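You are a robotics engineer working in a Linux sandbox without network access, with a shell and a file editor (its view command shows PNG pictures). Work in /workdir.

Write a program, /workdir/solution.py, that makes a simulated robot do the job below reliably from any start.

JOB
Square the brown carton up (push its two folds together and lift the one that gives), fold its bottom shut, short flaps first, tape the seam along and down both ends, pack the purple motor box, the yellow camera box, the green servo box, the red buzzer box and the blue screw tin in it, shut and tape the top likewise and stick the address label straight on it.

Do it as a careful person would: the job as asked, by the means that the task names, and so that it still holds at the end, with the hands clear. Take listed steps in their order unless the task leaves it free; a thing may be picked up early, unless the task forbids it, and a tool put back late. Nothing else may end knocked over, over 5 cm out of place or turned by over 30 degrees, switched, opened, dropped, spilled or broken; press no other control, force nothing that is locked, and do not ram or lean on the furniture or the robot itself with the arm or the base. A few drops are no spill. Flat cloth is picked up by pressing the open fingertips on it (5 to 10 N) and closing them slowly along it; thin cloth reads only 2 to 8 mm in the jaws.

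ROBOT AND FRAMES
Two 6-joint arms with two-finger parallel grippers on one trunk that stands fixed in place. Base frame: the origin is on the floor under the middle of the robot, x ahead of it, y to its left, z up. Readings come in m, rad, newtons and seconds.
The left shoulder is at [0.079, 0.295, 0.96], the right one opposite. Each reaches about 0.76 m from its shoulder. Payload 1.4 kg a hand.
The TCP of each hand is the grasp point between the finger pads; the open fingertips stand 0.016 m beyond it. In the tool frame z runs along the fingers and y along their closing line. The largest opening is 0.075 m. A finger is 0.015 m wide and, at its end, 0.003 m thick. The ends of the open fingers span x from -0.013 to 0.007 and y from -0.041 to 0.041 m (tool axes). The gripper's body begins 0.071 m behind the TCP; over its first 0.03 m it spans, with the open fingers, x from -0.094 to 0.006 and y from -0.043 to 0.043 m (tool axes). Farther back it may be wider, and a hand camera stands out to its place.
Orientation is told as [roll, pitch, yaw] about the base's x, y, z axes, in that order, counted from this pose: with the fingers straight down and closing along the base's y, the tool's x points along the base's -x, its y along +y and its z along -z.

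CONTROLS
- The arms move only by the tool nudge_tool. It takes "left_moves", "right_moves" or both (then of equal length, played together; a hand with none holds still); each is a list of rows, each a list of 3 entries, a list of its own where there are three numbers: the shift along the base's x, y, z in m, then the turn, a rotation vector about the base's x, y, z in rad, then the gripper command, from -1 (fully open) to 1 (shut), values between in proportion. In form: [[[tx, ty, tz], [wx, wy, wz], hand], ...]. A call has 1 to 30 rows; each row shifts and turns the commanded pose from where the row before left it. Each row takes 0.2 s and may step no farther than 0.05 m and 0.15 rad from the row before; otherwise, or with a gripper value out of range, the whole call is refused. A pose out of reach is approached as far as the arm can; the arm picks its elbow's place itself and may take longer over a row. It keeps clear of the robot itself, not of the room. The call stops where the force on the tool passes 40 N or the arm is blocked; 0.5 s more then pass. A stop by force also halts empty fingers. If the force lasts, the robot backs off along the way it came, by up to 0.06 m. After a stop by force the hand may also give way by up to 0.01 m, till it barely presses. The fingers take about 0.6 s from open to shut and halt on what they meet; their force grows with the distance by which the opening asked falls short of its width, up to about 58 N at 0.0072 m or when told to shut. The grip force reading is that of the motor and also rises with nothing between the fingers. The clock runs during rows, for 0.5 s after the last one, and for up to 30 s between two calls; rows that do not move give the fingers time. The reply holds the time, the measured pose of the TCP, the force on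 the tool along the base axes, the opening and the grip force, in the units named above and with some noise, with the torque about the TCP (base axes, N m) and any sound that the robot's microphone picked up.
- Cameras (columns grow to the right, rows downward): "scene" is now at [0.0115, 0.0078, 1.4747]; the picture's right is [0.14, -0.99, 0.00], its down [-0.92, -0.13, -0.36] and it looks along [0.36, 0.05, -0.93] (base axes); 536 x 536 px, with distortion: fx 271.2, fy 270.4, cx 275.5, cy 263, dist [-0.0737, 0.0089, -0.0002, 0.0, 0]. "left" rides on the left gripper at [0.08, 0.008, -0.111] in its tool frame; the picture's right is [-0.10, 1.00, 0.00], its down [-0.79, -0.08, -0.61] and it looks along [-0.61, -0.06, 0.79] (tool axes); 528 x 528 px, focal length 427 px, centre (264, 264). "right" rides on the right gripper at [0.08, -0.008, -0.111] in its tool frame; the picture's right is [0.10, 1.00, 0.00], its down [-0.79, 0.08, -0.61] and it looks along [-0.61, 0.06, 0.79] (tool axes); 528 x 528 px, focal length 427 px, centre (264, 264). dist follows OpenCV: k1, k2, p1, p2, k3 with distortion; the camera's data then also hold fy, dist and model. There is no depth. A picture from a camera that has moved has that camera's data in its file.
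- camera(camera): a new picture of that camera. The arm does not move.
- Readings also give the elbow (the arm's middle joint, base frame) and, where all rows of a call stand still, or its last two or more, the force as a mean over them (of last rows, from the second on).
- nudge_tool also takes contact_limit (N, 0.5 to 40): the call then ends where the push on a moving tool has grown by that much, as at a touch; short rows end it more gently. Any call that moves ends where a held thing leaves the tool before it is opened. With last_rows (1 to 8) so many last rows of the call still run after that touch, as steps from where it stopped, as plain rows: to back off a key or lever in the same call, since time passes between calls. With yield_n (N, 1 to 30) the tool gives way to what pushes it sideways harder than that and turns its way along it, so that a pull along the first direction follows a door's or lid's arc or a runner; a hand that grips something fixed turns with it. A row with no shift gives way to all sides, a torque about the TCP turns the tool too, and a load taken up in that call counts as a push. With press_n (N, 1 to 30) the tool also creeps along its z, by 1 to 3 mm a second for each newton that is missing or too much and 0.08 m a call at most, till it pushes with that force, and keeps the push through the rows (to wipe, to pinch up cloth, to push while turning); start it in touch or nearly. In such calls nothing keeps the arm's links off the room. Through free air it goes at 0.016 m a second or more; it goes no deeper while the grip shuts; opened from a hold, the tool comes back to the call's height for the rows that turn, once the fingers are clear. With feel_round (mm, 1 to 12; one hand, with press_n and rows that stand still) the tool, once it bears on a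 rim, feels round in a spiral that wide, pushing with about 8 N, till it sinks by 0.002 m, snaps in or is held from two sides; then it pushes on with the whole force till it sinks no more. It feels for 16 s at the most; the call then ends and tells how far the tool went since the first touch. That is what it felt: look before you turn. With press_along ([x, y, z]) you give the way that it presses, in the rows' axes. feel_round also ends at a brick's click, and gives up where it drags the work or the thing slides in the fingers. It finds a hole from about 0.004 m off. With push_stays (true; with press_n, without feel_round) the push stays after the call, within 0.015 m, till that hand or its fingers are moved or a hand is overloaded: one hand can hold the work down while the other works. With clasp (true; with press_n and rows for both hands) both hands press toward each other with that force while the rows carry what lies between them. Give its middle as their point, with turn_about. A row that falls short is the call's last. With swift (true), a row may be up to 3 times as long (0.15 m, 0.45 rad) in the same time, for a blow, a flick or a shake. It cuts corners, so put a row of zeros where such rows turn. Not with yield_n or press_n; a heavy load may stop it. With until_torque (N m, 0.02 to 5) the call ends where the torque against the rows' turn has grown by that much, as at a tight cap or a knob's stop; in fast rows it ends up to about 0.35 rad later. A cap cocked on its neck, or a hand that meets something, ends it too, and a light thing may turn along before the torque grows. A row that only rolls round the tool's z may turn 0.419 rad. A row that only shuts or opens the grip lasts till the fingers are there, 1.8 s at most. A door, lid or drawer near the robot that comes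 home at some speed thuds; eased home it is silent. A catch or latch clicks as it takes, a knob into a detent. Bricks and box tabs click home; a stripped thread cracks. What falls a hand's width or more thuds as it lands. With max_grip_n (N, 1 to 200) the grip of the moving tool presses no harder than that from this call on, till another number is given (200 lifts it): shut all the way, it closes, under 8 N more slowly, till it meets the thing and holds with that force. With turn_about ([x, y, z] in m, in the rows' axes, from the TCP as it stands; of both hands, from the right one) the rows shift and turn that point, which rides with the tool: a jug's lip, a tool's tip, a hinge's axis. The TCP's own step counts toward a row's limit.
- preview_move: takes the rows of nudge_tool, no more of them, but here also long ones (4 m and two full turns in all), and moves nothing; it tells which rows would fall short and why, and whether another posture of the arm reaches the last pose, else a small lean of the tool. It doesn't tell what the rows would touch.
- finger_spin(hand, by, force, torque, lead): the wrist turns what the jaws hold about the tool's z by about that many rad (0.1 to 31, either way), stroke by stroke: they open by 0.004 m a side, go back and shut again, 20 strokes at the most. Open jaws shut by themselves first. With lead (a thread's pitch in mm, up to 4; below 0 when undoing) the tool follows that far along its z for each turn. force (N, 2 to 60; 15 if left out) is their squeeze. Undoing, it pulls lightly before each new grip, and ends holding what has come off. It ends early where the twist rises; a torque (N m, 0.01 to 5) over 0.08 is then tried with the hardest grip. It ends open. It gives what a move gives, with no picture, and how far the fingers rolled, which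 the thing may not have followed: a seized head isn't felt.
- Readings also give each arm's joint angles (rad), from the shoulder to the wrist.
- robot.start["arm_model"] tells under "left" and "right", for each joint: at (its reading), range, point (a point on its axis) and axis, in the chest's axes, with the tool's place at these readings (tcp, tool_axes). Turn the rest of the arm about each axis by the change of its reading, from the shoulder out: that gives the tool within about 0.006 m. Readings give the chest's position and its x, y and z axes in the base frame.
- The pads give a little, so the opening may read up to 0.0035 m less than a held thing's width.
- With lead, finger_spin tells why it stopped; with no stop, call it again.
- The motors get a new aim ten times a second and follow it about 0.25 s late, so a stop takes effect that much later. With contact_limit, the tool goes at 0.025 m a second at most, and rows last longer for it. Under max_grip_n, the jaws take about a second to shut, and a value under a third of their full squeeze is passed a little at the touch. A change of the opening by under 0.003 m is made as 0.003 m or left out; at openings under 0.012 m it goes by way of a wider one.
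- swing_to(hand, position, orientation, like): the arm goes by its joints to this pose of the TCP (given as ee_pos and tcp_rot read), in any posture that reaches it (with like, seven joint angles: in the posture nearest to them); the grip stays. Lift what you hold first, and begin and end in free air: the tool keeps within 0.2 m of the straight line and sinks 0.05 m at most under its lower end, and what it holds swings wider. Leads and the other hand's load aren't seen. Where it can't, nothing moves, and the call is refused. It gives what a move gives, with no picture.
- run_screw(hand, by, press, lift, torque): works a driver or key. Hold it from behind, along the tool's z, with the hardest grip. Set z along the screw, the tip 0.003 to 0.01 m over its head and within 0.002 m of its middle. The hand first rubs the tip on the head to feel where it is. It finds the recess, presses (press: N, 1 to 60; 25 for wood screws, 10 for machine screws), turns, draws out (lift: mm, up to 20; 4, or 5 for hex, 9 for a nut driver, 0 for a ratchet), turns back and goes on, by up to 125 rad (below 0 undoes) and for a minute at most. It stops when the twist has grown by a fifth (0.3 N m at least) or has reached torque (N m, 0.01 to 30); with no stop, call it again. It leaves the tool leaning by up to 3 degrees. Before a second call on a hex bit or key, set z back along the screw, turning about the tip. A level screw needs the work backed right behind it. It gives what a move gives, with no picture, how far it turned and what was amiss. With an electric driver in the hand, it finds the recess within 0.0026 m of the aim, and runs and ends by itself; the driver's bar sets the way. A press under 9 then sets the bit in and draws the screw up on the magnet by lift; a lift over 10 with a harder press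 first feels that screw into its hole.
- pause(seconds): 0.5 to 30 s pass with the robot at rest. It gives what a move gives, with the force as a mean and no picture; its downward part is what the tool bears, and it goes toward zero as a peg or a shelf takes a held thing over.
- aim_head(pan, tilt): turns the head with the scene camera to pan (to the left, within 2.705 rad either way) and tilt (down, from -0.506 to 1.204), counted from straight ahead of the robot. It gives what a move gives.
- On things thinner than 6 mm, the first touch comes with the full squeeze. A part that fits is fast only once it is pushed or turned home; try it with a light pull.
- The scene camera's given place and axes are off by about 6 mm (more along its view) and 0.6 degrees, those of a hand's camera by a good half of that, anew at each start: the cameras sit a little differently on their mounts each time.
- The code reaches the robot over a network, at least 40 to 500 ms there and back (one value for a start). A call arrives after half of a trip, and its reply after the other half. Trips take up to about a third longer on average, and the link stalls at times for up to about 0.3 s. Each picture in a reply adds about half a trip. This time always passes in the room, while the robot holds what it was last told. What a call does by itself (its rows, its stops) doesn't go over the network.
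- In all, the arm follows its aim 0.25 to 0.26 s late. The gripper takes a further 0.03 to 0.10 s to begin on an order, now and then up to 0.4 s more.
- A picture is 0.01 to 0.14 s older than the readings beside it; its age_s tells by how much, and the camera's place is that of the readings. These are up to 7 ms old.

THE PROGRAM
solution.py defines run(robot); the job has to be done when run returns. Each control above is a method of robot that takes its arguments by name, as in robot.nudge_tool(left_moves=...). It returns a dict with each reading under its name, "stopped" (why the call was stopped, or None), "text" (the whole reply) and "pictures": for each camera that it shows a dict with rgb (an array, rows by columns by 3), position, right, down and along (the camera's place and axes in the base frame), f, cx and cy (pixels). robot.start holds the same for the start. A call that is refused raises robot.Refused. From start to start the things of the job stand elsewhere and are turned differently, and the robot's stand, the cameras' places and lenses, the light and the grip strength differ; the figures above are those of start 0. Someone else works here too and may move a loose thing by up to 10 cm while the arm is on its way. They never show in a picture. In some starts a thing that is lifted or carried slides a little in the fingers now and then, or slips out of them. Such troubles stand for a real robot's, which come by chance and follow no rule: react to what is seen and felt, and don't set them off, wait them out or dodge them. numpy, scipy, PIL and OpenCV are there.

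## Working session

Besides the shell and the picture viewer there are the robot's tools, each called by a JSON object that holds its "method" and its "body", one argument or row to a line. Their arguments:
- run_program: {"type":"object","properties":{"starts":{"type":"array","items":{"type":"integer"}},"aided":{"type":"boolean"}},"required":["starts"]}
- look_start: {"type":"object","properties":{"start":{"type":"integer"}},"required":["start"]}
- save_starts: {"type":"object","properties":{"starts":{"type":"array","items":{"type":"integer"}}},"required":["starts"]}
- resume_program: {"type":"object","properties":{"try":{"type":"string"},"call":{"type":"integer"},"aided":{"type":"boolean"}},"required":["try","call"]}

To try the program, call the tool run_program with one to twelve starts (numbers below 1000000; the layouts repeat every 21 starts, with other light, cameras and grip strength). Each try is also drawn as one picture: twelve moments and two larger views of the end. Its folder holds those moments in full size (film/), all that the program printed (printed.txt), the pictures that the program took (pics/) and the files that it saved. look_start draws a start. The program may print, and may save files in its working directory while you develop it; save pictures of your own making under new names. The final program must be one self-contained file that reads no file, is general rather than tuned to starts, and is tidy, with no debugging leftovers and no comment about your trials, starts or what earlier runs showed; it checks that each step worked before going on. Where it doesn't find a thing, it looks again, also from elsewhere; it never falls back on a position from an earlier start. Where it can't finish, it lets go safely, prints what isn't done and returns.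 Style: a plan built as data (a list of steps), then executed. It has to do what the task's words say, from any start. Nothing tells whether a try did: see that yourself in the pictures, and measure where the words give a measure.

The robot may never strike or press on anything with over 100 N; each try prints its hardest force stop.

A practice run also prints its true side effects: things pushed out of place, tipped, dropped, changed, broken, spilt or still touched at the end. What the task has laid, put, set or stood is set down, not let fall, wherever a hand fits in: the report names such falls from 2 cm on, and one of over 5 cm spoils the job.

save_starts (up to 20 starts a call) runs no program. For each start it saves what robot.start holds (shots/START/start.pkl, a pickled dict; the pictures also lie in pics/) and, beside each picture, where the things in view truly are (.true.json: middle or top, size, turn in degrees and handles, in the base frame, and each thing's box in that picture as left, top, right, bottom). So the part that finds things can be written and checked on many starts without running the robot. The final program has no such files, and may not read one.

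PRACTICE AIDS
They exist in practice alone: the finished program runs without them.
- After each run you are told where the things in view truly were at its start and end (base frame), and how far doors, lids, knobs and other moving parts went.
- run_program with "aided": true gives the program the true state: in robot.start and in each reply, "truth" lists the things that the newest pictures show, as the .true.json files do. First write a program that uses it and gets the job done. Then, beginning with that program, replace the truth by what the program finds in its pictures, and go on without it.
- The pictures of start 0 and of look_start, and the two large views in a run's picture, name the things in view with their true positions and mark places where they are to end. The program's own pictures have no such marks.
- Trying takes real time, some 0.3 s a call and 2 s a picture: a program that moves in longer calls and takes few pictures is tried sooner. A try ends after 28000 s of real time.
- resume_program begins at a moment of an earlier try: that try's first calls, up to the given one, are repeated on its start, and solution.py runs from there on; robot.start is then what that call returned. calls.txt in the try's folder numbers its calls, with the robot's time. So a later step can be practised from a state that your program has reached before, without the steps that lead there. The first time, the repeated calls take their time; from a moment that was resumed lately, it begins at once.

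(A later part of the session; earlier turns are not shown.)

```bash
cd /workdir && cat src/d_*.py src/e_*.py
```

```text
# ---------------------------------------------------------------------------------------------------------------------
# Pictures, and fitting the outlines of solids to them
# ---------------------------------------------------------------------------------------------------------------------

# Middle and half width of the hue (degrees), least and most saturation, least and most brightness.
COLOURS = {
    'purple': (278, 28, 0.25, 1.1, 0.06, 9),
    'yellow': (52, 11, 0.52, 1.1, 0.15, 9),
    'green': (135, 28, 0.36, 1.1, 0.08, 9),
    'red': (1, 12, 0.48, 1.1, 0.12, 9),
    'blue': (217, 22, 0.40, 1.1, 0.08, 9),
    'card': (31, 11, 0.30, 0.72, 0.18, 9),
    'tape': (31, 11, 0.60, 1.1, 0.12, 9),
    'white': (0, 360, -1, 0.25, 0.72, 9),
    'dark': (0, 360, -1, 0.33, -1, 0.40),
    'table': (120, 45, 0.11, 0.42, 0.15, 9),
}

Solid = namedtuple('Solid', 'colour corners')           # a prism; corners are two rings, (2, sides, 3)
Fit = namedtuple('Fit', 'values match seen')            # match: 0 to 1; seen: the share of the outline in view


def ramp(value, edge, width):
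    return np.clip((value - edge) / width + 0.5, 0, 1)


class Picture:
    def __init__(self, name, data, joints):
        self.name, self.joints, self.rgb = name, joints, data['rgb']
        axes = Rotation.from_matrix(np.array([data['right'], data['down'], data['along']], float).T).as_matrix()
        self.reading = self.p, self.R = np.array(data['position'], float), axes
        self.focus, self.middle = vec(data['f'], data.get('fy', data['f'])), vec(data['cx'], data['cy'])
        self.bulge = np.array(data.get('dist', [0, 0]), float)[:2]
        self.image = cv2.GaussianBlur(self.rgb.astype(np.float32), (0, 0), 0.6)
        self.image /= np.percentile(self.image.max(2), 97)
        self.hsv = cv2.cvtColor(self.image, cv2.COLOR_RGB2HSV)
        self.clear = np.ones(self.rgb.shape[:2], np.float32)
        self.maps = {}

    def project(self, points):
        seen = (points - self.p) @ self.R
        x = np.clip(seen[..., :2] / np.maximum(seen[..., 2:], 0.01), -2, 2)
        r2 = (x * x).sum(-1, keepdims=True)
        return x * (1 + self.bulge[0] * r2 + self.bulge[1] * r2 * r2) * self.focus + self.middle

    def rays(self, pixels):
        x = bent = (pixels - self.middle) / self.focus
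        for _ in range(8):
            r2 = (x * x).sum(-1, keepdims=True)
            x = bent / (1 + self.bulge[0] * r2 + self.bulge[1] * r2 * r2)
        return x @ self.R[:, :2].T + self.R[:, 2]

    def on_level(self, pixels, z):
        rays = self.rays(pixels)
        return self.p + rays * (z - self.p[2]) / np.minimum(rays[..., 2:], -0.01)

    def likeness(self, colour):
        """How well each pixel matches a colour, 0 to 1."""
        if colour not in self.maps:
            hue, width, pale, vivid, dim, bright = COLOURS[colour]
            h, s, v = np.moveaxis(self.hsv, 2, 0)
            self.maps[colour] = (ramp(-np.abs(wrap(h - hue)), -width, 6) * ramp(s, pale, 0.08) * ramp(-s, -vivid, 0.08)
                                 * ramp(v, dim, 0.08) * ramp(-v, -bright, 0.1)).astype(np.float32)
        return self.maps[colour]

    def hide(self, centres, radii):
        """Marks what lies behind the hull of some balls as unseen."""
        front = (centres - self.p) @ self.R[:, 2] > radii + 0.012
        if front.any():
            rim = heading(np.arange(0, 360, 30)) @ self.R.T
            pixels = self.project(centres[front, None] + radii[front, None, None] * rim).reshape(-1, 2)
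            cv2.fillConvexPoly(self.clear, cv2.convexHull(pixels.round().astype(np.int32)), 0)


def sample(image, pixels):
    pixels = np.atleast_2d(pixels).astype(np.float32)
    shape = pixels.shape[:-1]
    pixels = pixels.reshape(len(pixels), -1, 2)
    return cv2.remap(image, pixels[..., 0], pixels[..., 1], cv2.INTER_LINEAR).reshape(shape + image.shape[2:])


def block(colour, box):
    signs = np.array([[(x, y, z) for x, y in ((-1, -1), (1, -1), (1, 1), (-1, 1))] for z in (-1, 1)])
    return Solid(colour, box.centre + (signs * box.half) @ box.axes.T)


def drum(colour, centre, axes, radius, height):
    ring = heading(np.arange(0, 360, 12)) * radius * 1.003
    return Solid(colour, centre + np.array([ring - Z * height / 2, ring + Z * height / 2]) @ axes.T)


def faces(corners):
    """Outward normals and a point of each face: the sides, then the two ends."""
    low, high = corners
    normals = np.cross(np.roll(low, -1, 0) - low, high - low)
    up = np.cross(low[1] - low[0], low[2] - low[1])
    normals, points = unit(np.vstack([normals, -up, up])), np.vstack([low, low[0], high[0]])
    return normals * np.sign(((points - corners.mean((0, 1))) * normals).sum(1))[:, None], points


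def entry(corners, eye, rays):
    """Where along each ray it enters a solid; infinite where it misses."""
    normals, points = faces(corners)
    slope = rays @ normals.T + 1e-12
    t = ((points - eye) * normals).sum(1) / slope
    enter, leave = np.where(slope < 0, t, 0).max(1), np.where(slope > 0, t, np.inf).min(1)
    return np.where(enter < leave, enter, np.inf)


class Outline:
    """Points along the edges that bound the coloured solids in one picture. Solids of no colour only hide others."""

    def __init__(self, solids, picture):
        rows, first = [], 0
        for index, (colour, corners) in enumerate(solids):
            k, (normals, points) = corners.shape[1], faces(corners)
            front, pixels = ((picture.p - points) * normals).sum(1) > 0, picture.project(corners.reshape(-1, 3))
            for i in range(k if colour else 0):
                j = (i + 1) % k
                for a, b, face in ((i, j, k), (k + i, k + j, k + 1), (j, k + j, j)):
                    if front[i] != front[face]:
                        count = norm(pixels[a] - pixels[b]) / (3 if picture.name == 'scene' else 7)
                        count = min(int(count + 0.4 + 0.3 * (i % 3)), 80)
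                        rows += [(index, first + a, first + b, (n + 0.5) / count) for n in range(count)]
            first += 2 * k
        rows = np.array(rows).reshape(-1, 4)
        owner, self.a, self.b = rows[:, :3].T.astype(int)
        self.u = rows[:, 3:]
        points = self.points(solids)
        pixels = picture.project(points)
        normals = unit(picture.project(self.points(solids, 0.01)) - pixels + 1e-9)[:, ::-1] * (1, -1)
        middles = picture.project(np.array([solid.corners.mean((0, 1)) for solid in solids]))
        normals *= np.sign(((pixels - middles[owner]) * normals).sum(1))[:, None]
        rays, beside = points - picture.p, picture.rays(pixels + 2 * normals)
        colours = np.array([solid.colour or '' for solid in solids])[owner]
        bare, shown, outer = (np.ones(len(rows), bool) for _ in range(3))
        for index, (colour, corners) in enumerate(solids):
            free = (owner == index) | (entry(corners, picture.p, rays) > 1 - 0.001 / norm(rays))
            bare, shown = bare & (free | (not colour)), shown & free
            outer &= (colours != colour) | np.isinf(entry(corners, picture.p, beside))
        if len(rows):
            shown &= (rays @ picture.R[:, 2] > 0.04) & (sample(picture.clear, pixels - 3 * normals) > 0.9)
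            shown &= sample(picture.clear, pixels + 3 * normals) > 0.9
        self.seen = shown.sum() / max(bare.sum(), 1)
        self.a, self.b, self.u = self.a[shown], self.b[shown], self.u[shown]
        self.pixels, self.normals, self.colours, self.outer = pixels[shown], normals[shown], colours[shown], outer[shown]

    def points(self, solids, ahead=0.0):
        corners = np.concatenate([solid.corners.reshape(-1, 3) for solid in solids])
        return corners[self.a] + (corners[self.b] - corners[self.a]) * (self.u + ahead)

    def offsets(self, solids, picture):
        """How far (px) each point has moved outwards since the outline was drawn."""
        return ((picture.project(self.points(solids)) - self.pixels) * self.normals).sum(1)

    def evidence(self, picture, reach):
        """For each point and each half pixel across the outline: the contrast, and how much it looks like its edge."""
        across = np.arange(-2 * reach - 4, 2 * reach + 5) / 2
        pixels = self.pixels[:, None] + across[:, None] * self.normals[:, None]
        if not len(pixels):
            return np.zeros((2, 0, len(across) - 8))
        along = self.normals[:, None, ::-1] * (1, -1) * (0.7 if picture.name == 'scene' else 1.5)
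        shade = sum(sample(picture.image, pixels + k * along) for k in (-1, 0, 1)) / 3
        contrast = norm(shade[:, 6:-2] - shade[:, 2:-6])
        like = np.zeros(pixels.shape[:2])
        for colour in set(self.colours):
            like[self.colours == colour] = sample(picture.likeness(colour), pixels[self.colours == colour])
        inside, outside = like[:, :-8], like[:, 8:]
        crest = np.minimum(contrast / (cv2.dilate(contrast, np.ones((1, 7))) + 1e-6), 1) ** 4
        fitting = np.where(self.outer[:, None], inside * (1 - 0.6 * outside), 0.6 * np.minimum(inside + outside, 1))
        return np.array([contrast, contrast ** 2 / (contrast ** 2 + 0.07 ** 2) * crest * fitting])


def agreement(solids, picture):
    """How much of the edges and the area of the coloured solids shows in a picture, less what does not."""
    area, colour = np.zeros_like(picture.clear), solids[0].colour
    for solid in solids:
        pixels = picture.project(solid.corners.reshape(-1, 3)).round().astype(np.int32)
        cv2.fillConvexPoly(area, cv2.convexHull(pixels), int(solid.colour == colour))
    edges = Outline(solids, picture).evidence(picture, 1)[1].max(1)
    return (edges - 0.3).sum() + (area * picture.clear * (picture.likeness(colour) - 0.5)).sum() / 20


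def linearise(stage, values, spread):
    """The outlines at some values, and how their points move (px) with each value, in units of its spread."""
    solids, pictures = stage(values)
    outlines = [Outline(solids, picture) for picture in pictures]
    columns = []
    for change in np.diag(spread * 0.01):
        solids, pictures = stage(values + change)
        columns.append(np.concatenate([o.offsets(solids, p) for o, p in zip(outlines, pictures)]) / 0.01)
    return outlines, stage(values)[1], np.array(columns).T


def best_shift(slopes, scores, prior, width):
    """Searches the change of the values that lays the most points on edges, by a shrinking cloud of guesses."""
    rng, size, reach = np.random.default_rng(1), slopes.shape[1], scores.shape[1] // 2
    mean, cloud = np.zeros(size), np.eye(size) * width ** 2
    for _ in range(14):
        blur = np.clip(0.7 * np.sqrt(np.median(((slopes @ cloud) * slopes).sum(1))), 1, 16)
        soft = np.tanh(cv2.GaussianBlur(scores, (int(3 * blur) * 2 + 1, 1), blur) * blur ** 0.7)
        guesses = rng.multivariate_normal(mean, cloud, 150 * size)
        where = np.clip((2 * guesses @ slopes.T).round().astype(int) + reach, 0, 2 * reach)
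        merit = 0.6 * soft[np.arange(len(slopes)), where].sum(1) - ((guesses - prior) ** 2).sum(1) / 2
        elite = guesses[np.argsort(-merit)[:12 * size]]
        mean, cloud = elite.mean(0), 0.75 * np.atleast_2d(np.cov(elite.T)) + 0.25 * cloud
    return mean


def fit(stage, expected, spread, searches=(1, 0.4), polishes=(2, 1.2), start=None):
    """Finds the values for which stage(values), a pair of solids and pictures, shows the best matching outlines."""
    expected, spread = np.array(expected, float), np.array(spread, float)
    values = expected if start is None else start
    for width in searches:
        outlines, pictures, slopes = linearise(stage, values, spread)
        if len(slopes) < 8:
            return Fit(values, 0.0, 0.0)
        reach = int(np.clip(2.5 * width * np.percentile(norm(slopes), 90), 4, 70))
        scores = np.vstack([o.evidence(p, reach)[1] for o, p in zip(outlines, pictures)])
        some = slice(None, None, 1 + len(slopes) // 900)
        values = values + spread * best_shift(slopes[some], scores[some], (expected - values) / spread, width)
    for scale in polishes:
        outlines, pictures, slopes = linearise(stage, values, spread)
        if len(slopes) < 8:
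            return Fit(values, 0.0, 0.0)
        reach = int(2 * scale + 1)
        contrast, scores = np.concatenate([o.evidence(p, reach) for o, p in zip(outlines, pictures)], 1)
        across, rows = np.arange(-2 * reach, 2 * reach + 1) / 2, np.arange(len(slopes))
        peak = (scores / (1 + (across / (2 * scale)) ** 2))[:, 1:-1].argmax(1) + 1
        left, top, right = (contrast[rows, peak + k] for k in (-1, 0, 1))
        found = across[peak] + np.clip((right - left) / np.maximum(2 * top - left - right, 1e-6), -2, 2) / 4
        outer, change = np.concatenate([o.outer for o in outlines]), np.zeros(len(values))
        for _ in range(6):
            near = scores[rows, peak] / (1 + ((found - slopes @ change) / (0.6 * scale)) ** 2)
            weighted = slopes.T * near * np.where(outer, 1.0, 0.5)
            change = np.linalg.solve(weighted @ slopes + np.eye(len(values)),
                                     weighted @ found + (expected - values) / spread)
        values = values + spread * change
    return Fit(values, near[outer].sum() / max(outer.sum(), 8), max(o.seen for o in outlines))


# ---------------------------------------------------------------------------------------------------------------------
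# The things on the table
# ---------------------------------------------------------------------------------------------------------------------

TIN, RED, YELLOW = 'blue screw tin', 'red buzzer box', 'yellow camera box'
GREEN, PURPLE = 'green servo box', 'purple motor box'
SIZES = {TIN: vec(0.043, 0.043, 0.032), RED: vec(0.052, 0.028, 0.026), YELLOW: vec(0.042, 0.042, 0.036),
         GREEN: vec(0.050, 0.030, 0.034), PURPLE: vec(0.045, 0.045, 0.048)}
LABEL = vec(0.114, 0.076, 0.0004)

# The tape gun in its own frame: x to the nose, y to its back, z along the roller.
ROLLER, ROLL = vec(0.143, -0.052, 0), vec(0.036, 0.0085, 0)
GUN_BALLS = np.array([(x, -0.017, 0, 0.019) for x in (-0.14, -0.11, -0.08, -0.05)]
                     + [(*(ROLL + 0.03 * heading(a)), 0.034) for a in range(0, 360, 60)]
                     + [(x, y, z, 0.014) for x, y in ((0.144, -0.053), (0.134, -0.035), (0.11, -0.04))
                        for z in (-0.016, 0.016)])

# The carton in its own frame: x along the seams, z along the walls' height.
LENGTH, WIDTH, FLAP, CARD = 0.22, 0.15, 0.076, 0.003
HALF = vec(0.1135, 0.078, 0.0475)                       # outside, with the flaps shut
LONG_HINGE, SHORT_HINGE = 0.045, 0.042


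class Thing:
    """Something that stands at a place (x, y, yaw), with its middle at some height over the table. It shows from
    above as a patch of its colour and area around its mark; turns are the yaws worth trying on such a patch."""

    height, mark, turns = 0.0, np.zeros(3), (0, 90)
    doubt = vec(0.008, 0.008, 8)

    def __init__(self, place=(0, 0, 0)):
        self.place = np.array(place, float)

    def changed(self, **changes):
        other = copy.deepcopy(self)
        other.__dict__.update(changes)
        return other

    def pose(self):
        return vec(*self.place[:2], TABLE + self.height), yawed(self.place[2])

    def part(self, centre, half):
        p, R = self.pose()
        return Box(p + R @ centre, R, np.array(half))

    def yaws(self, long_side):
        return long_side + np.array(self.turns)

    def solids(self):
        return [block(self.colour, box) for box in self.boxes()]

    def balls(self, radius=0.012):
        """Centres and radii of balls spread over the thing."""
        centres = [box.centre + grid(*(np.linspace(-h, h, 1 + int(h / 0.012)) * (h >= 0.012) for h in box.half)).T
                   @ box.axes.T for box in self.boxes()]
        return np.concatenate(centres), np.full(sum(map(len, centres)), radius)

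    def credit(self, picture):
        """How well details other than the outline agree with a picture, up to about 1."""
        return 1.0


class Bench(Thing):
    colour, area, height, mark, doubt = 'table', 0.45, -0.04, Z * 0.04, vec(0.015, 0.015, 1)
    half = vec(0.313, 0.45, 0.04)

    def yaws(self, long_side):
        return [0]

    def boxes(self):
        return [self.part(np.zeros(3), self.half)]

    def solids(self):
        return [block(self.colour, self.part(Z * 0.039, self.half - Z * 0.039))]

    def neighbour(self):
        """The space of the things on the next bench."""
        return self.part(vec(0.2, -self.half[1] - 0.3, 0.03), (0.3, 0.24, 0.06))

    def room(self, points):
        """How far points are inside the top's edges."""
        p, R = self.pose()
        return (self.half - np.abs((points - p) @ R))[..., :2].min(-1)


class Board(Thing):
    """The sheet of instructions that leans at the back; its place is the middle of its lower edge."""

    colour, area, mark, doubt = 'white', 0.09, vec(0.07, 0, 0.13), vec(0.02, 0.02, 5)
    width, length, lean = 0.42, 0.302, 28.6

    def yaws(self, long_side):
        return [-8, 8]

    def boxes(self):
        p, R = self.pose()
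        R = R @ about(Y, self.lean)
        return [Box(p + R @ vec(0.002, 0, self.length / 2), R, vec(0.002, self.width / 2, self.length / 2)),
                self.part(vec(0.12, 0, 0.06), vec(0.06, self.width / 2, 0.06))]

    def solids(self):
        return [block('white', self.boxes()[0])]


class Item(Thing):
    turns = (0, 45, 90)

    def __init__(self, name):
        super().__init__()
        self.size, self.round, self.colour = SIZES[name], name == TIN, name.split()[0]
        self.height, self.mark, self.area = self.size[2] / 2, Z * self.size[2] / 4, 1.3 * self.size[0] * self.size[1]

    def boxes(self):
        return [self.part(np.zeros(3), self.size / 2)]

    def solids(self):
        return [drum(self.colour, *self.pose(), self.size[0] / 2, self.size[2])] if self.round else super().solids()


class Feeder(Thing):
    """The label feeder. Its place is that of the label, with x towards the label's free end."""

    colour, area, height, loaded = 'white', LABEL[0] * LABEL[1], 0.0752, True

    def yaws(self, long_side):
        return [180 + wrap(long_side, 180)]

    def boxes(self):
        body = self.part(vec(-0.026, 0, -0.038), vec(0.061, 0.062, 0.0375))
        return [body] + [self.part(np.zeros(3), LABEL / 2)] * self.loaded

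    def solids(self):
        return [block(colour, box) for colour, box in zip((None, 'white'), self.boxes())]


class Gun(Thing):
    colour, area, height, mark, turns = 'tape', 0.008, 0.029, ROLL + Z * 0.01, range(0, 360, 24)

    def boxes(self):
        return [self.part(ROLL, (0.05, 0.05, 0.029)), self.part(vec(-0.08, -0.018, -0.007), (0.074, 0.012, 0.022)),
                self.part(vec(0.12, -0.04, 0), (0.036, 0.024, 0.029))]

    def solids(self):
        return gun_solids(*self.pose())


def gun_solids(p, R):
    return [drum('tape', p + R @ (ROLL + Z * 0.001), R, 0.054, 0.0485),
            drum('red', p + R @ (ROLL + Z * 0.0253), R, 0.037, 0.002),
            block('red', Box(p + R @ vec(-0.0884, -0.018, 0.0005), R, vec(0.0645, 0.0095, 0.015))),
            drum('dark', p + R @ ROLLER, R, 0.0115, 0.0525)]


class Carton(Thing):
    """The carton. While it lies on a long wall, its place is that wall's middle. skew is the angle at the fold that
    gives (90 when square). flaps holds the angles (0 straight on, 90 shut) of the flaps at -z and at +z, each in the
    order of the walls at -y, +x, +y and -x. When it stands, +z is the upper end."""

    colour, doubt = 'card', vec(0.008, 0.008, 3)

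    def __init__(self):
        super().__init__()
        self.lying, self.skew, self.flaps = True, 2.0, np.zeros((2, 4))

    @property
    def height(self):
        return 0.004 if self.lying else 0.048 if self.flaps[0, 0] > 80 else LONG_HINGE + FLAP

    @property
    def mark(self):
        return vec(-cos(self.skew), 0, sin(self.skew)) * WIDTH / 2 * self.lying

    @property
    def area(self):
        return 0.09 if self.lying else 0.06

    @property
    def turns(self):
        return range(0, 360, 180 if self.skew < 10 else 20)

    def pose(self):
        p, R = super().pose()
        return (p + R @ self.mark, R @ about(X, 90)) if self.lying else (p, R)

    def credit(self, picture):
        """The flat carton shows which way round it lies by the dark slots between its upper flaps."""
        if self.skew > 10:
            return 1.0
        p, R = Thing.pose(self)
        x, y = np.meshgrid(np.linspace(-0.009, 0.009, 13), np.outer((-1, 1), np.linspace(0.055, 0.11, 8)))
        shade = sample(picture.image, picture.project(p + np.stack([x + LENGTH / 2 - WIDTH, y, 0 * x + 0.006], -1) @ R.T))
        return 0.7 + np.median(1 - shade[..., 0].min(1) / shade[..., 0].max(1))

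    def side(self, direction):
        """Index, upper hinge and outward normal of the wall that faces most nearly in a direction."""
        walls = self.boxes()[::3]
        i = int(np.argmax([wall.axes[:, 2] @ direction for wall in walls]))
        return i, walls[i].centre + Z * walls[i].half[0], walls[i].axes[:, 2]

    def with_flap(self, side, angle):
        other = self.changed()
        other.flaps[1, side] = angle
        return other

    def boxes(self):
        """Each wall, followed by its two flaps."""
        (p, R), across = self.pose(), heading(180 - self.skew) * WIDTH
        folds = [(X * LENGTH * a + across * b) / 2 for a, b in ((-1, -1), (1, -1), (1, 1), (-1, 1), (-1, -1))]
        plates = []
        for i, (a, b) in enumerate(zip(folds, folds[1:])):
            along, hinge = unit(b - a), SHORT_HINGE if i % 2 else LONG_HINGE
            out, half = vec(along[1], -along[0], 0), norm(b - a) / 2
            middle = (a + b) / 2 + out * (CARD / 2 + 0.0005 * (i % 2))
            plates.append(Box(p + R @ middle, R @ np.array([Z, along, out]).T, vec(hinge, half, CARD / 2)))
            for end, angle in zip((-Z, Z), self.flaps[:, i]):
                up = end * cos(angle) - out * sin(angle)
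                plates.append(Box(p + R @ (middle + end * hinge + up * FLAP / 2),
                                  R @ np.array([up, along, end * sin(angle) + out * cos(angle)]).T,
                                  vec(FLAP / 2, half - 0.0035, CARD / 2)))
        return plates
```

```bash
cd /workdir && cat src/h_*.py
```

```text
# ---------------------------------------------------------------------------------------------------------------------
# Squaring the carton up and standing it on end
# ---------------------------------------------------------------------------------------------------------------------

OVERFOLD = 133                                          # the folds spring back from here to square
FLAT = 6                                                # up to this skew the carton counts as flat
PINCH = 0.057                                           # how far from its hinge a flap is pinched


def lying_frame(carton):
    """The middle of the wall on the table, the way to the fold that stays down, and the way to the bottom flaps."""
    p, R = Thing.pose(carton)
    return level(p, TABLE), R[:, 0], R[:, 1]


def lean_limit(cell):
    """How far the lying carton can be folded over before it meets something."""
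    boxes, (middle, along, _) = cell.world.boxes(CARTON, BENCH, BOARD), lying_frame(cell.carton)
    for skew in range(80, OVERFOLD + 3, 3):
        centres, radii = cell.carton.changed(skew=skew).balls(0.01)
        overhang = (centres - middle) @ along > LENGTH / 2 + 0.005
        if overhang.any() and box_gaps(centres[overhang], radii[overhang], boxes).min() < 0:
            return skew - 5
    return OVERFOLD


def plan_hold(cell, swing, last):
    """Waypoints for the left fingertips: over the table, before the lower flap, at the upper layer's edge, down on
    the lower flap, and away. While the carton is flat, that flap juts out by a narrow ledge only."""
    (middle, along, near), skew = lying_frame(cell.carton), cell.carton.skew
    pitch, aside, turn = options((32, 36, 40, 28) + (46, 52) * int(skew > 30), (-0.015,) + (0.02, 0.05) * int(skew > 30), (1, -1))
    inside = np.minimum((0.12 * tan(min(skew, 45)) - 0.004) * tan(pitch - 12), 0.008)
    out = vec(0.133, 0.131, 0.119, 0.113, 0.136) - inside * vec(0, 0, 1, 1, 0) + 0.008 * sin(swing)
    up = vec(0.03, 0.0085, 0.0085, 0.0025, 0.04) + inside * vec(0, 0.4, 0.3, 0, 0)
    R = yawed(-swing) @ tool(leaning(-near, pitch), times(turn, along))
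    poses = at(middle + times(aside, along) + times(out, near) + times(up, Z), R, TIP)
    swept = [plate for angle in np.linspace(60, last, 6) for plate in cell.carton.changed(skew=angle).boxes()[3:]]
    return cell.choose('left', poses, 0, 0.005 * (np.abs(pitch - 32) + swing) + aside, (CARTON, BENCH), swept)


def plan_lift(cell, angles, hold):
    """Waypoints for the right fingertips: over the table, beside the fold that gives, and along its arc."""
    (middle, along, near), arm = lying_frame(cell.carton), cell.rig.arms['left']
    lean, pitch, aside, turn = options((30, 38, 45), range(0, 50, 12), (-0.015, 0, 0.015, 0.03), (1, -1))
    a = np.r_[angles[0], angles[0], angles]
    reach = np.r_[0.166, 0.162, np.interp(angles, (0, 20, 100, OVERFOLD), (0.14, 0.136, 0.136, 0.13))]
    points = (middle - along * LENGTH / 2 + times(aside, near) - times(reach * cos(a), along)
              + times(0.003 + reach * sin(a) + 0.012 * (np.arange(len(a)) == 0), Z))
    lean = np.minimum(lean + a, np.interp(a, (110, OVERFOLD), (45, 34)))
    R = tool(leaning(along, lean) - times(tan(pitch), near), times(turn, near))
    cost = 0.004 * pitch - 0.006 * lean[:, 2:3] - 2 * aside
    return cell.choose('right', at(points, R, TIP), 0, cost, (CARTON, BENCH),
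                       other=arm.balls(arm.joints(*hold.way[3]), hand_balls(0)))


def plan_opening(cell):
    """The angles to lift the fold through and the choices for both hands; None if the carton has to be moved first."""
    skew, limit = cell.carton.skew, lean_limit(cell)
    for last in [OVERFOLD] * (limit == OVERFOLD) + [min(limit, 105)] * int(skew < 30):
        holds = [hold for swing in (0, 20, 40) if (hold := plan_hold(cell, swing, last)).way]
        angles = np.linspace(max(skew - 25, 0), last, 2 + int((last - skew) / 11))
        pairs = [(hold, lift) for hold in holds if (lift := plan_lift(cell, angles, hold)).way]
        if pairs:
            return angles, *map(best_of, max(pairs, key=lambda pair: pair[0].score + pair[1].score))
    return None


def hold_flap_down(cell, before, edge, down):
    servo, near = Servo(cell.rig), lying_frame(cell.carton)[2]
    for u in (0, 0, 0.4, 0.7, 1):
        servo.go({'left': shifted(before, (edge[0] - before[0]) * u)})
    down = shifted(down, servo.lead['left'])
    cell.rig.go({'left': down}, step=0.002, hold=1)
    cell.rig.go({'left': cell.rig.arms['left'].pressing(down, 9 * Z + near)}, step=0.003, hold=2)


def lift_fold(cell, angles, hold, lift):
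    """The left hand holds the lower flap down while the right one pushes the fold that gives up and over."""
    rig, first = cell.rig, cell.carton.skew
    cell.travel('right', shifted(lift.way[0], 0.03 * Z), 0)
    cell.travel('left', hold.way[0], 0)
    way = cell.confirm(CARTON, hold.way + lift.way, 'scene', 'left')
    held, (over, beside), arc = way[:5], way[5:7], way[7:]
    hold_flap_down(cell, *held[1:4])
    servo, done = Servo(rig, 0.015), 0
    try:
        servo.go({'right': over})
        servo.go({'right': shifted(beside, -0.002 * Z)})
        for done, (angle, pose) in enumerate(zip(angles, arc)):
            if angle < 65:
                cell.rig.go({'right': shifted(pose, servo.lead['right'] - 0.002 * Z * (angle == 0))}, step=0.008)
            else:
                servo.go({'right': pose}, step=0.012)
            if first < FLAT and done == 3:
                cell.expect(CARTON, skew=angle)
                if cell.measure_carton(cell.pictures('scene', 'left'), 1, 7) < GOOD_MATCH or cell.carton.skew < 15:
                    cell.expect(CARTON, skew=first)
                    raise Trouble('the carton does not open')
        rig.call('pause', seconds=12)
        cell.expect(CARTON, skew=np.interp(angles[-1], (100, OVERFOLD), (50, 90)))
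    finally:
        back = [pose for angle, pose in zip(angles[:done + 1], arc) if angle > cell.carton.skew - 28][::-1]
        rig.move({'right': back + [shifted(back[-1], -0.06 * back[-1][1][:, 2])]}, 0.02)
        rig.move({'left': [held[2], held[1], held[4]]}, 0.015)


def pushed(place, skew, spots, normals, travels):
    """Where a lying carton gets when spots on its rim (in its own frame) are pushed inwards."""
    centre = -X * WIDTH / 2 * cos(skew)
    turn = np.degrees(np.cross(spots - centre, normals)[..., 2] * travels / 0.1 ** 2)
    shift = times(travels * np.sinc(turn / 360), apply(yawed(turn / 2), normals)) + centre - yawed(turn) @ centre
    return place + apply(yawed(place[..., 2]), shift) + times(turn, Z)


def push_carton(cell):
    """Pushes the lying carton by its rim, at table height, to where it is nearer to its best place."""
    carton, world = cell.carton, cell.world
    goal = work_spot(cell, OPENING_SPOT) + 0.07 * Y * (carton.skew < 30)
    ends = np.arange(-0.24 if carton.skew < FLAT else -0.1, 0.101, 0.02)
    rim = [(vec(LENGTH / 2 + 0.002, y, 0), -X) for y in np.arange(-0.1, 0.101, 0.02)]
    rim += [(vec(x, side * (LONG_HINGE + FLAP - 0.001), 0), -side * Y) for x in ends for side in (1, -1)]
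    spots, normals = (np.array(part)[:, None] for part in zip(*rim))
    travels = np.arange(0, 0.125, 0.012) * np.minimum(1, 0.07 / np.abs(np.cross(spots, normals)[..., 2] + 1e-9))
    places = pushed(carton.place, carton.skew, spots, normals, travels)

    def distance(place):
        return norm(place[..., :2] - goal[:2]) + 0.003 * np.abs(wrap(place[..., 2] - goal[2]))

    then = pushed(places[:, :, None, None], carton.skew, spots, normals, travels)
    cost = 0.6 * distance(places) + 0.4 * distance(then).min((2, 3))
    body = carton.changed(place=np.zeros(3)).balls(0.005)[0][::3]
    bodies = level(places)[:, :, None] + body @ np.swapaxes(yawed(places[..., 2]), -1, -2)
    tips = level(places, TABLE + 0.001) + apply(yawed(places[..., 2]), spots - 0.003 * normals)
    cost += 9 * np.maximum.accumulate((world[BENCH].room(tips) < 0.002) | (world[BENCH].room(bodies.mean(2)) < 0.07), 1)
    for name in set(world.things) - {BENCH, CARTON}:
        gap = box_gaps(bodies, 0.005, world[name].boxes()).min(-1)
        cost += (0.03 if name in SIZES else 9) * np.maximum.accumulate(gap < np.minimum(gap[:, :1] - 0.001, 0.004), 1)
    lean, pitch, turn = options((0, 8, 16, 24), range(-45, 46, 15), (1, -1))
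    for index in np.argsort(cost[:, 1:], axis=None)[:80]:
        i, count = index // (len(travels[0]) - 1), index % (len(travels[0]) - 1) + 2
        require(cost[i, count - 1] < cost[i, 0], 'the carton cannot be pushed to a better place')
        stops, along = np.r_[0, 0, :count, count - 1, count - 1], np.cross(Z, normals[i, 0])
        R = yawed(places[i, stops, 2])
        back, up = np.r_[0.011, 0.009, [0] * count, 0.012, 0.014], np.r_[0.035, [0] * (count + 2), 0.035]
        p, R = at(tips[i, stops] - times(back, R @ normals[i, 0]) + times(up + 0.008 * np.abs(sin(pitch)), Z),
                  R @ tool(leaning(normals[i, 0], lean) + times(tan(pitch), along), times(turn, along)), TIP)
        fingers = hand_balls(0)
        fouls = box_gaps(p[:, 1, None] + fingers[:, :3] @ np.swapaxes(R[:, 1], 1, 2), fingers[:, 3], carton.boxes())
        penalty = 0.004 * (np.abs(pitch) + np.abs(lean - 8)) + np.where(fouls.min(1) > 0.003, 0, np.inf)[:, None]
        choices = [cell.choose(hand, (p, R), 0, penalty, (CARTON, BENCH), [world[BENCH].part(-0.008 * Z, Bench.half)])
                   for hand in SIDE]
        if any(choice.way for choice in choices):
            break
    cell.need_room(joined(*(carton.changed(place=place).balls(0.008) for place in places[i, :count])))
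    choice, servo = best_of(*choices), Servo(cell.rig)
    cell.travel(choice.hand, choice.way[0], 0)
    for pose in cell.confirm(CARTON, choice.way, 'scene'):
        servo.go({choice.hand: pose}, step=0.012)
    cell.expect(CARTON, place=places[i, count - 1])


def square_up(cell):
    cell.look(CARTON)
    for _ in range(12):
        cell.see_carton(skew=8)
        if cell.carton.skew > 83:
            return
        if plan := plan_opening(cell):
            lift_fold(cell, *plan)
        else:
            push_carton(cell)
    raise Trouble('the carton does not stay square')


def stand_up(cell):
    """Pinches the upper bottom flap, draws the carton near on its far edge and tips it over that edge."""
    cell.look(CARTON)
    carton, rig = cell.carton, cell.rig
    middle, along, near = lying_frame(carton)
    standing = carton.changed(lying=False)
    goal = work_spot(cell, SHORT_FLAP_SPOT)
    tilt = vec(0, 0, 0, 20, 22, 28, 36, 46, 57, 68, 75, 82, 90, 90)
    drawn = vec(0, 0, 0, 0, 0.5, 0.85, 1, 1, 1, 1, 1, 1, 1, 1)
    first, turn, aside, yaw, nearer = options((65, 58), (1, -1), (-0.04, 0, 0.04), (75, 90, 105), (0, 0.03))
    pitch = np.minimum(first, vec(65, 65, 65, 60, 58, 52, 46, 38, 30, 28, 28, 28, 28, 28))
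    yaws = carton.place[2] + wrap(yaw - carton.place[2]) * drawn
    edge = middle - near * (LONG_HINGE + FLAP)
    pivot = level(goal, TABLE) - heading(yaw - 90) * HALF[1] - times(nearer, X)
    A, B = yawed(yaws - 90), about(Y, tilt)
    hinge = edge + (pivot - edge) * drawn[:, None] + apply(A @ B, vec(-0.164, 0, 0.155) + times(aside, Y))
    R = A @ tool(leaning(X, pitch), times(turn, Y))
    p = hinge - PINCH * np.where(tilt[:, None] > 70, apply(A @ B, X), R[..., 2])
    p[:, :2] -= times(0.72 * PINCH * cos(pitch[:, :2]), Z)
    p[:, 0] -= 0.05 * R[:, 0, :, 2]
    p[:, -1] += 0.06 * Z
    cost = (0.004 * (np.abs(yaw - 90) + np.abs(yaw - carton.place[2])) + 2 * np.abs(aside) + 0.01 * (65 - first) + nearer
            + 9 * (cell.world[BENCH].room(pivot) < 0.025 + 0.11 * np.abs(sin(yaw - 90))))
    choice = best_of(*(cell.choose(hand, (p, R), 0.05, cost, (CARTON,)) for hand in SIDE))
    hand, yaw = choice.hand, yaw[choice.index, 0]
    standing.place = level(pivot[choice.index, 0] + heading(yaw - 90) * HALF[1], yaw)
    cell.need_room(standing.balls(0.02))
    cell.travel(hand, choice.way[0], 0.05)
    way = cell.confirm(CARTON, choice.way[:4], 'scene') + choice.way[4:]
    servo = Servo(rig)
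    servo.go({hand: way[0]})
    servo.go({hand: way[1]}, step=0.015)
    way = [shifted(pose, servo.lead[hand]) for pose in way]
    cell.rig.go({hand: [way[1] + (0.03,), shifted(way[1], (way[2][0] - way[1][0]) / 2) + (0.015,), way[2] + (0,)]},
            hold=4, max_grip_n=200)
    if rig.opening(hand) < 0.001:
        rig.move({hand: [way[2] + (0.05,)] * 3 + [way[1], way[0]]}, 0.015)
        raise Trouble('the fingers missed the flap')
    cell.rig.go({hand: way[3:10]}, step=0.015, turn=0.06)
    rig.jaws(hand, 0.03)
    cell.rig.go({hand: way[10:]}, step=0.01)
    cell.world.things[CARTON] = standing
    cell.see_carton(3, 5, 6)
```

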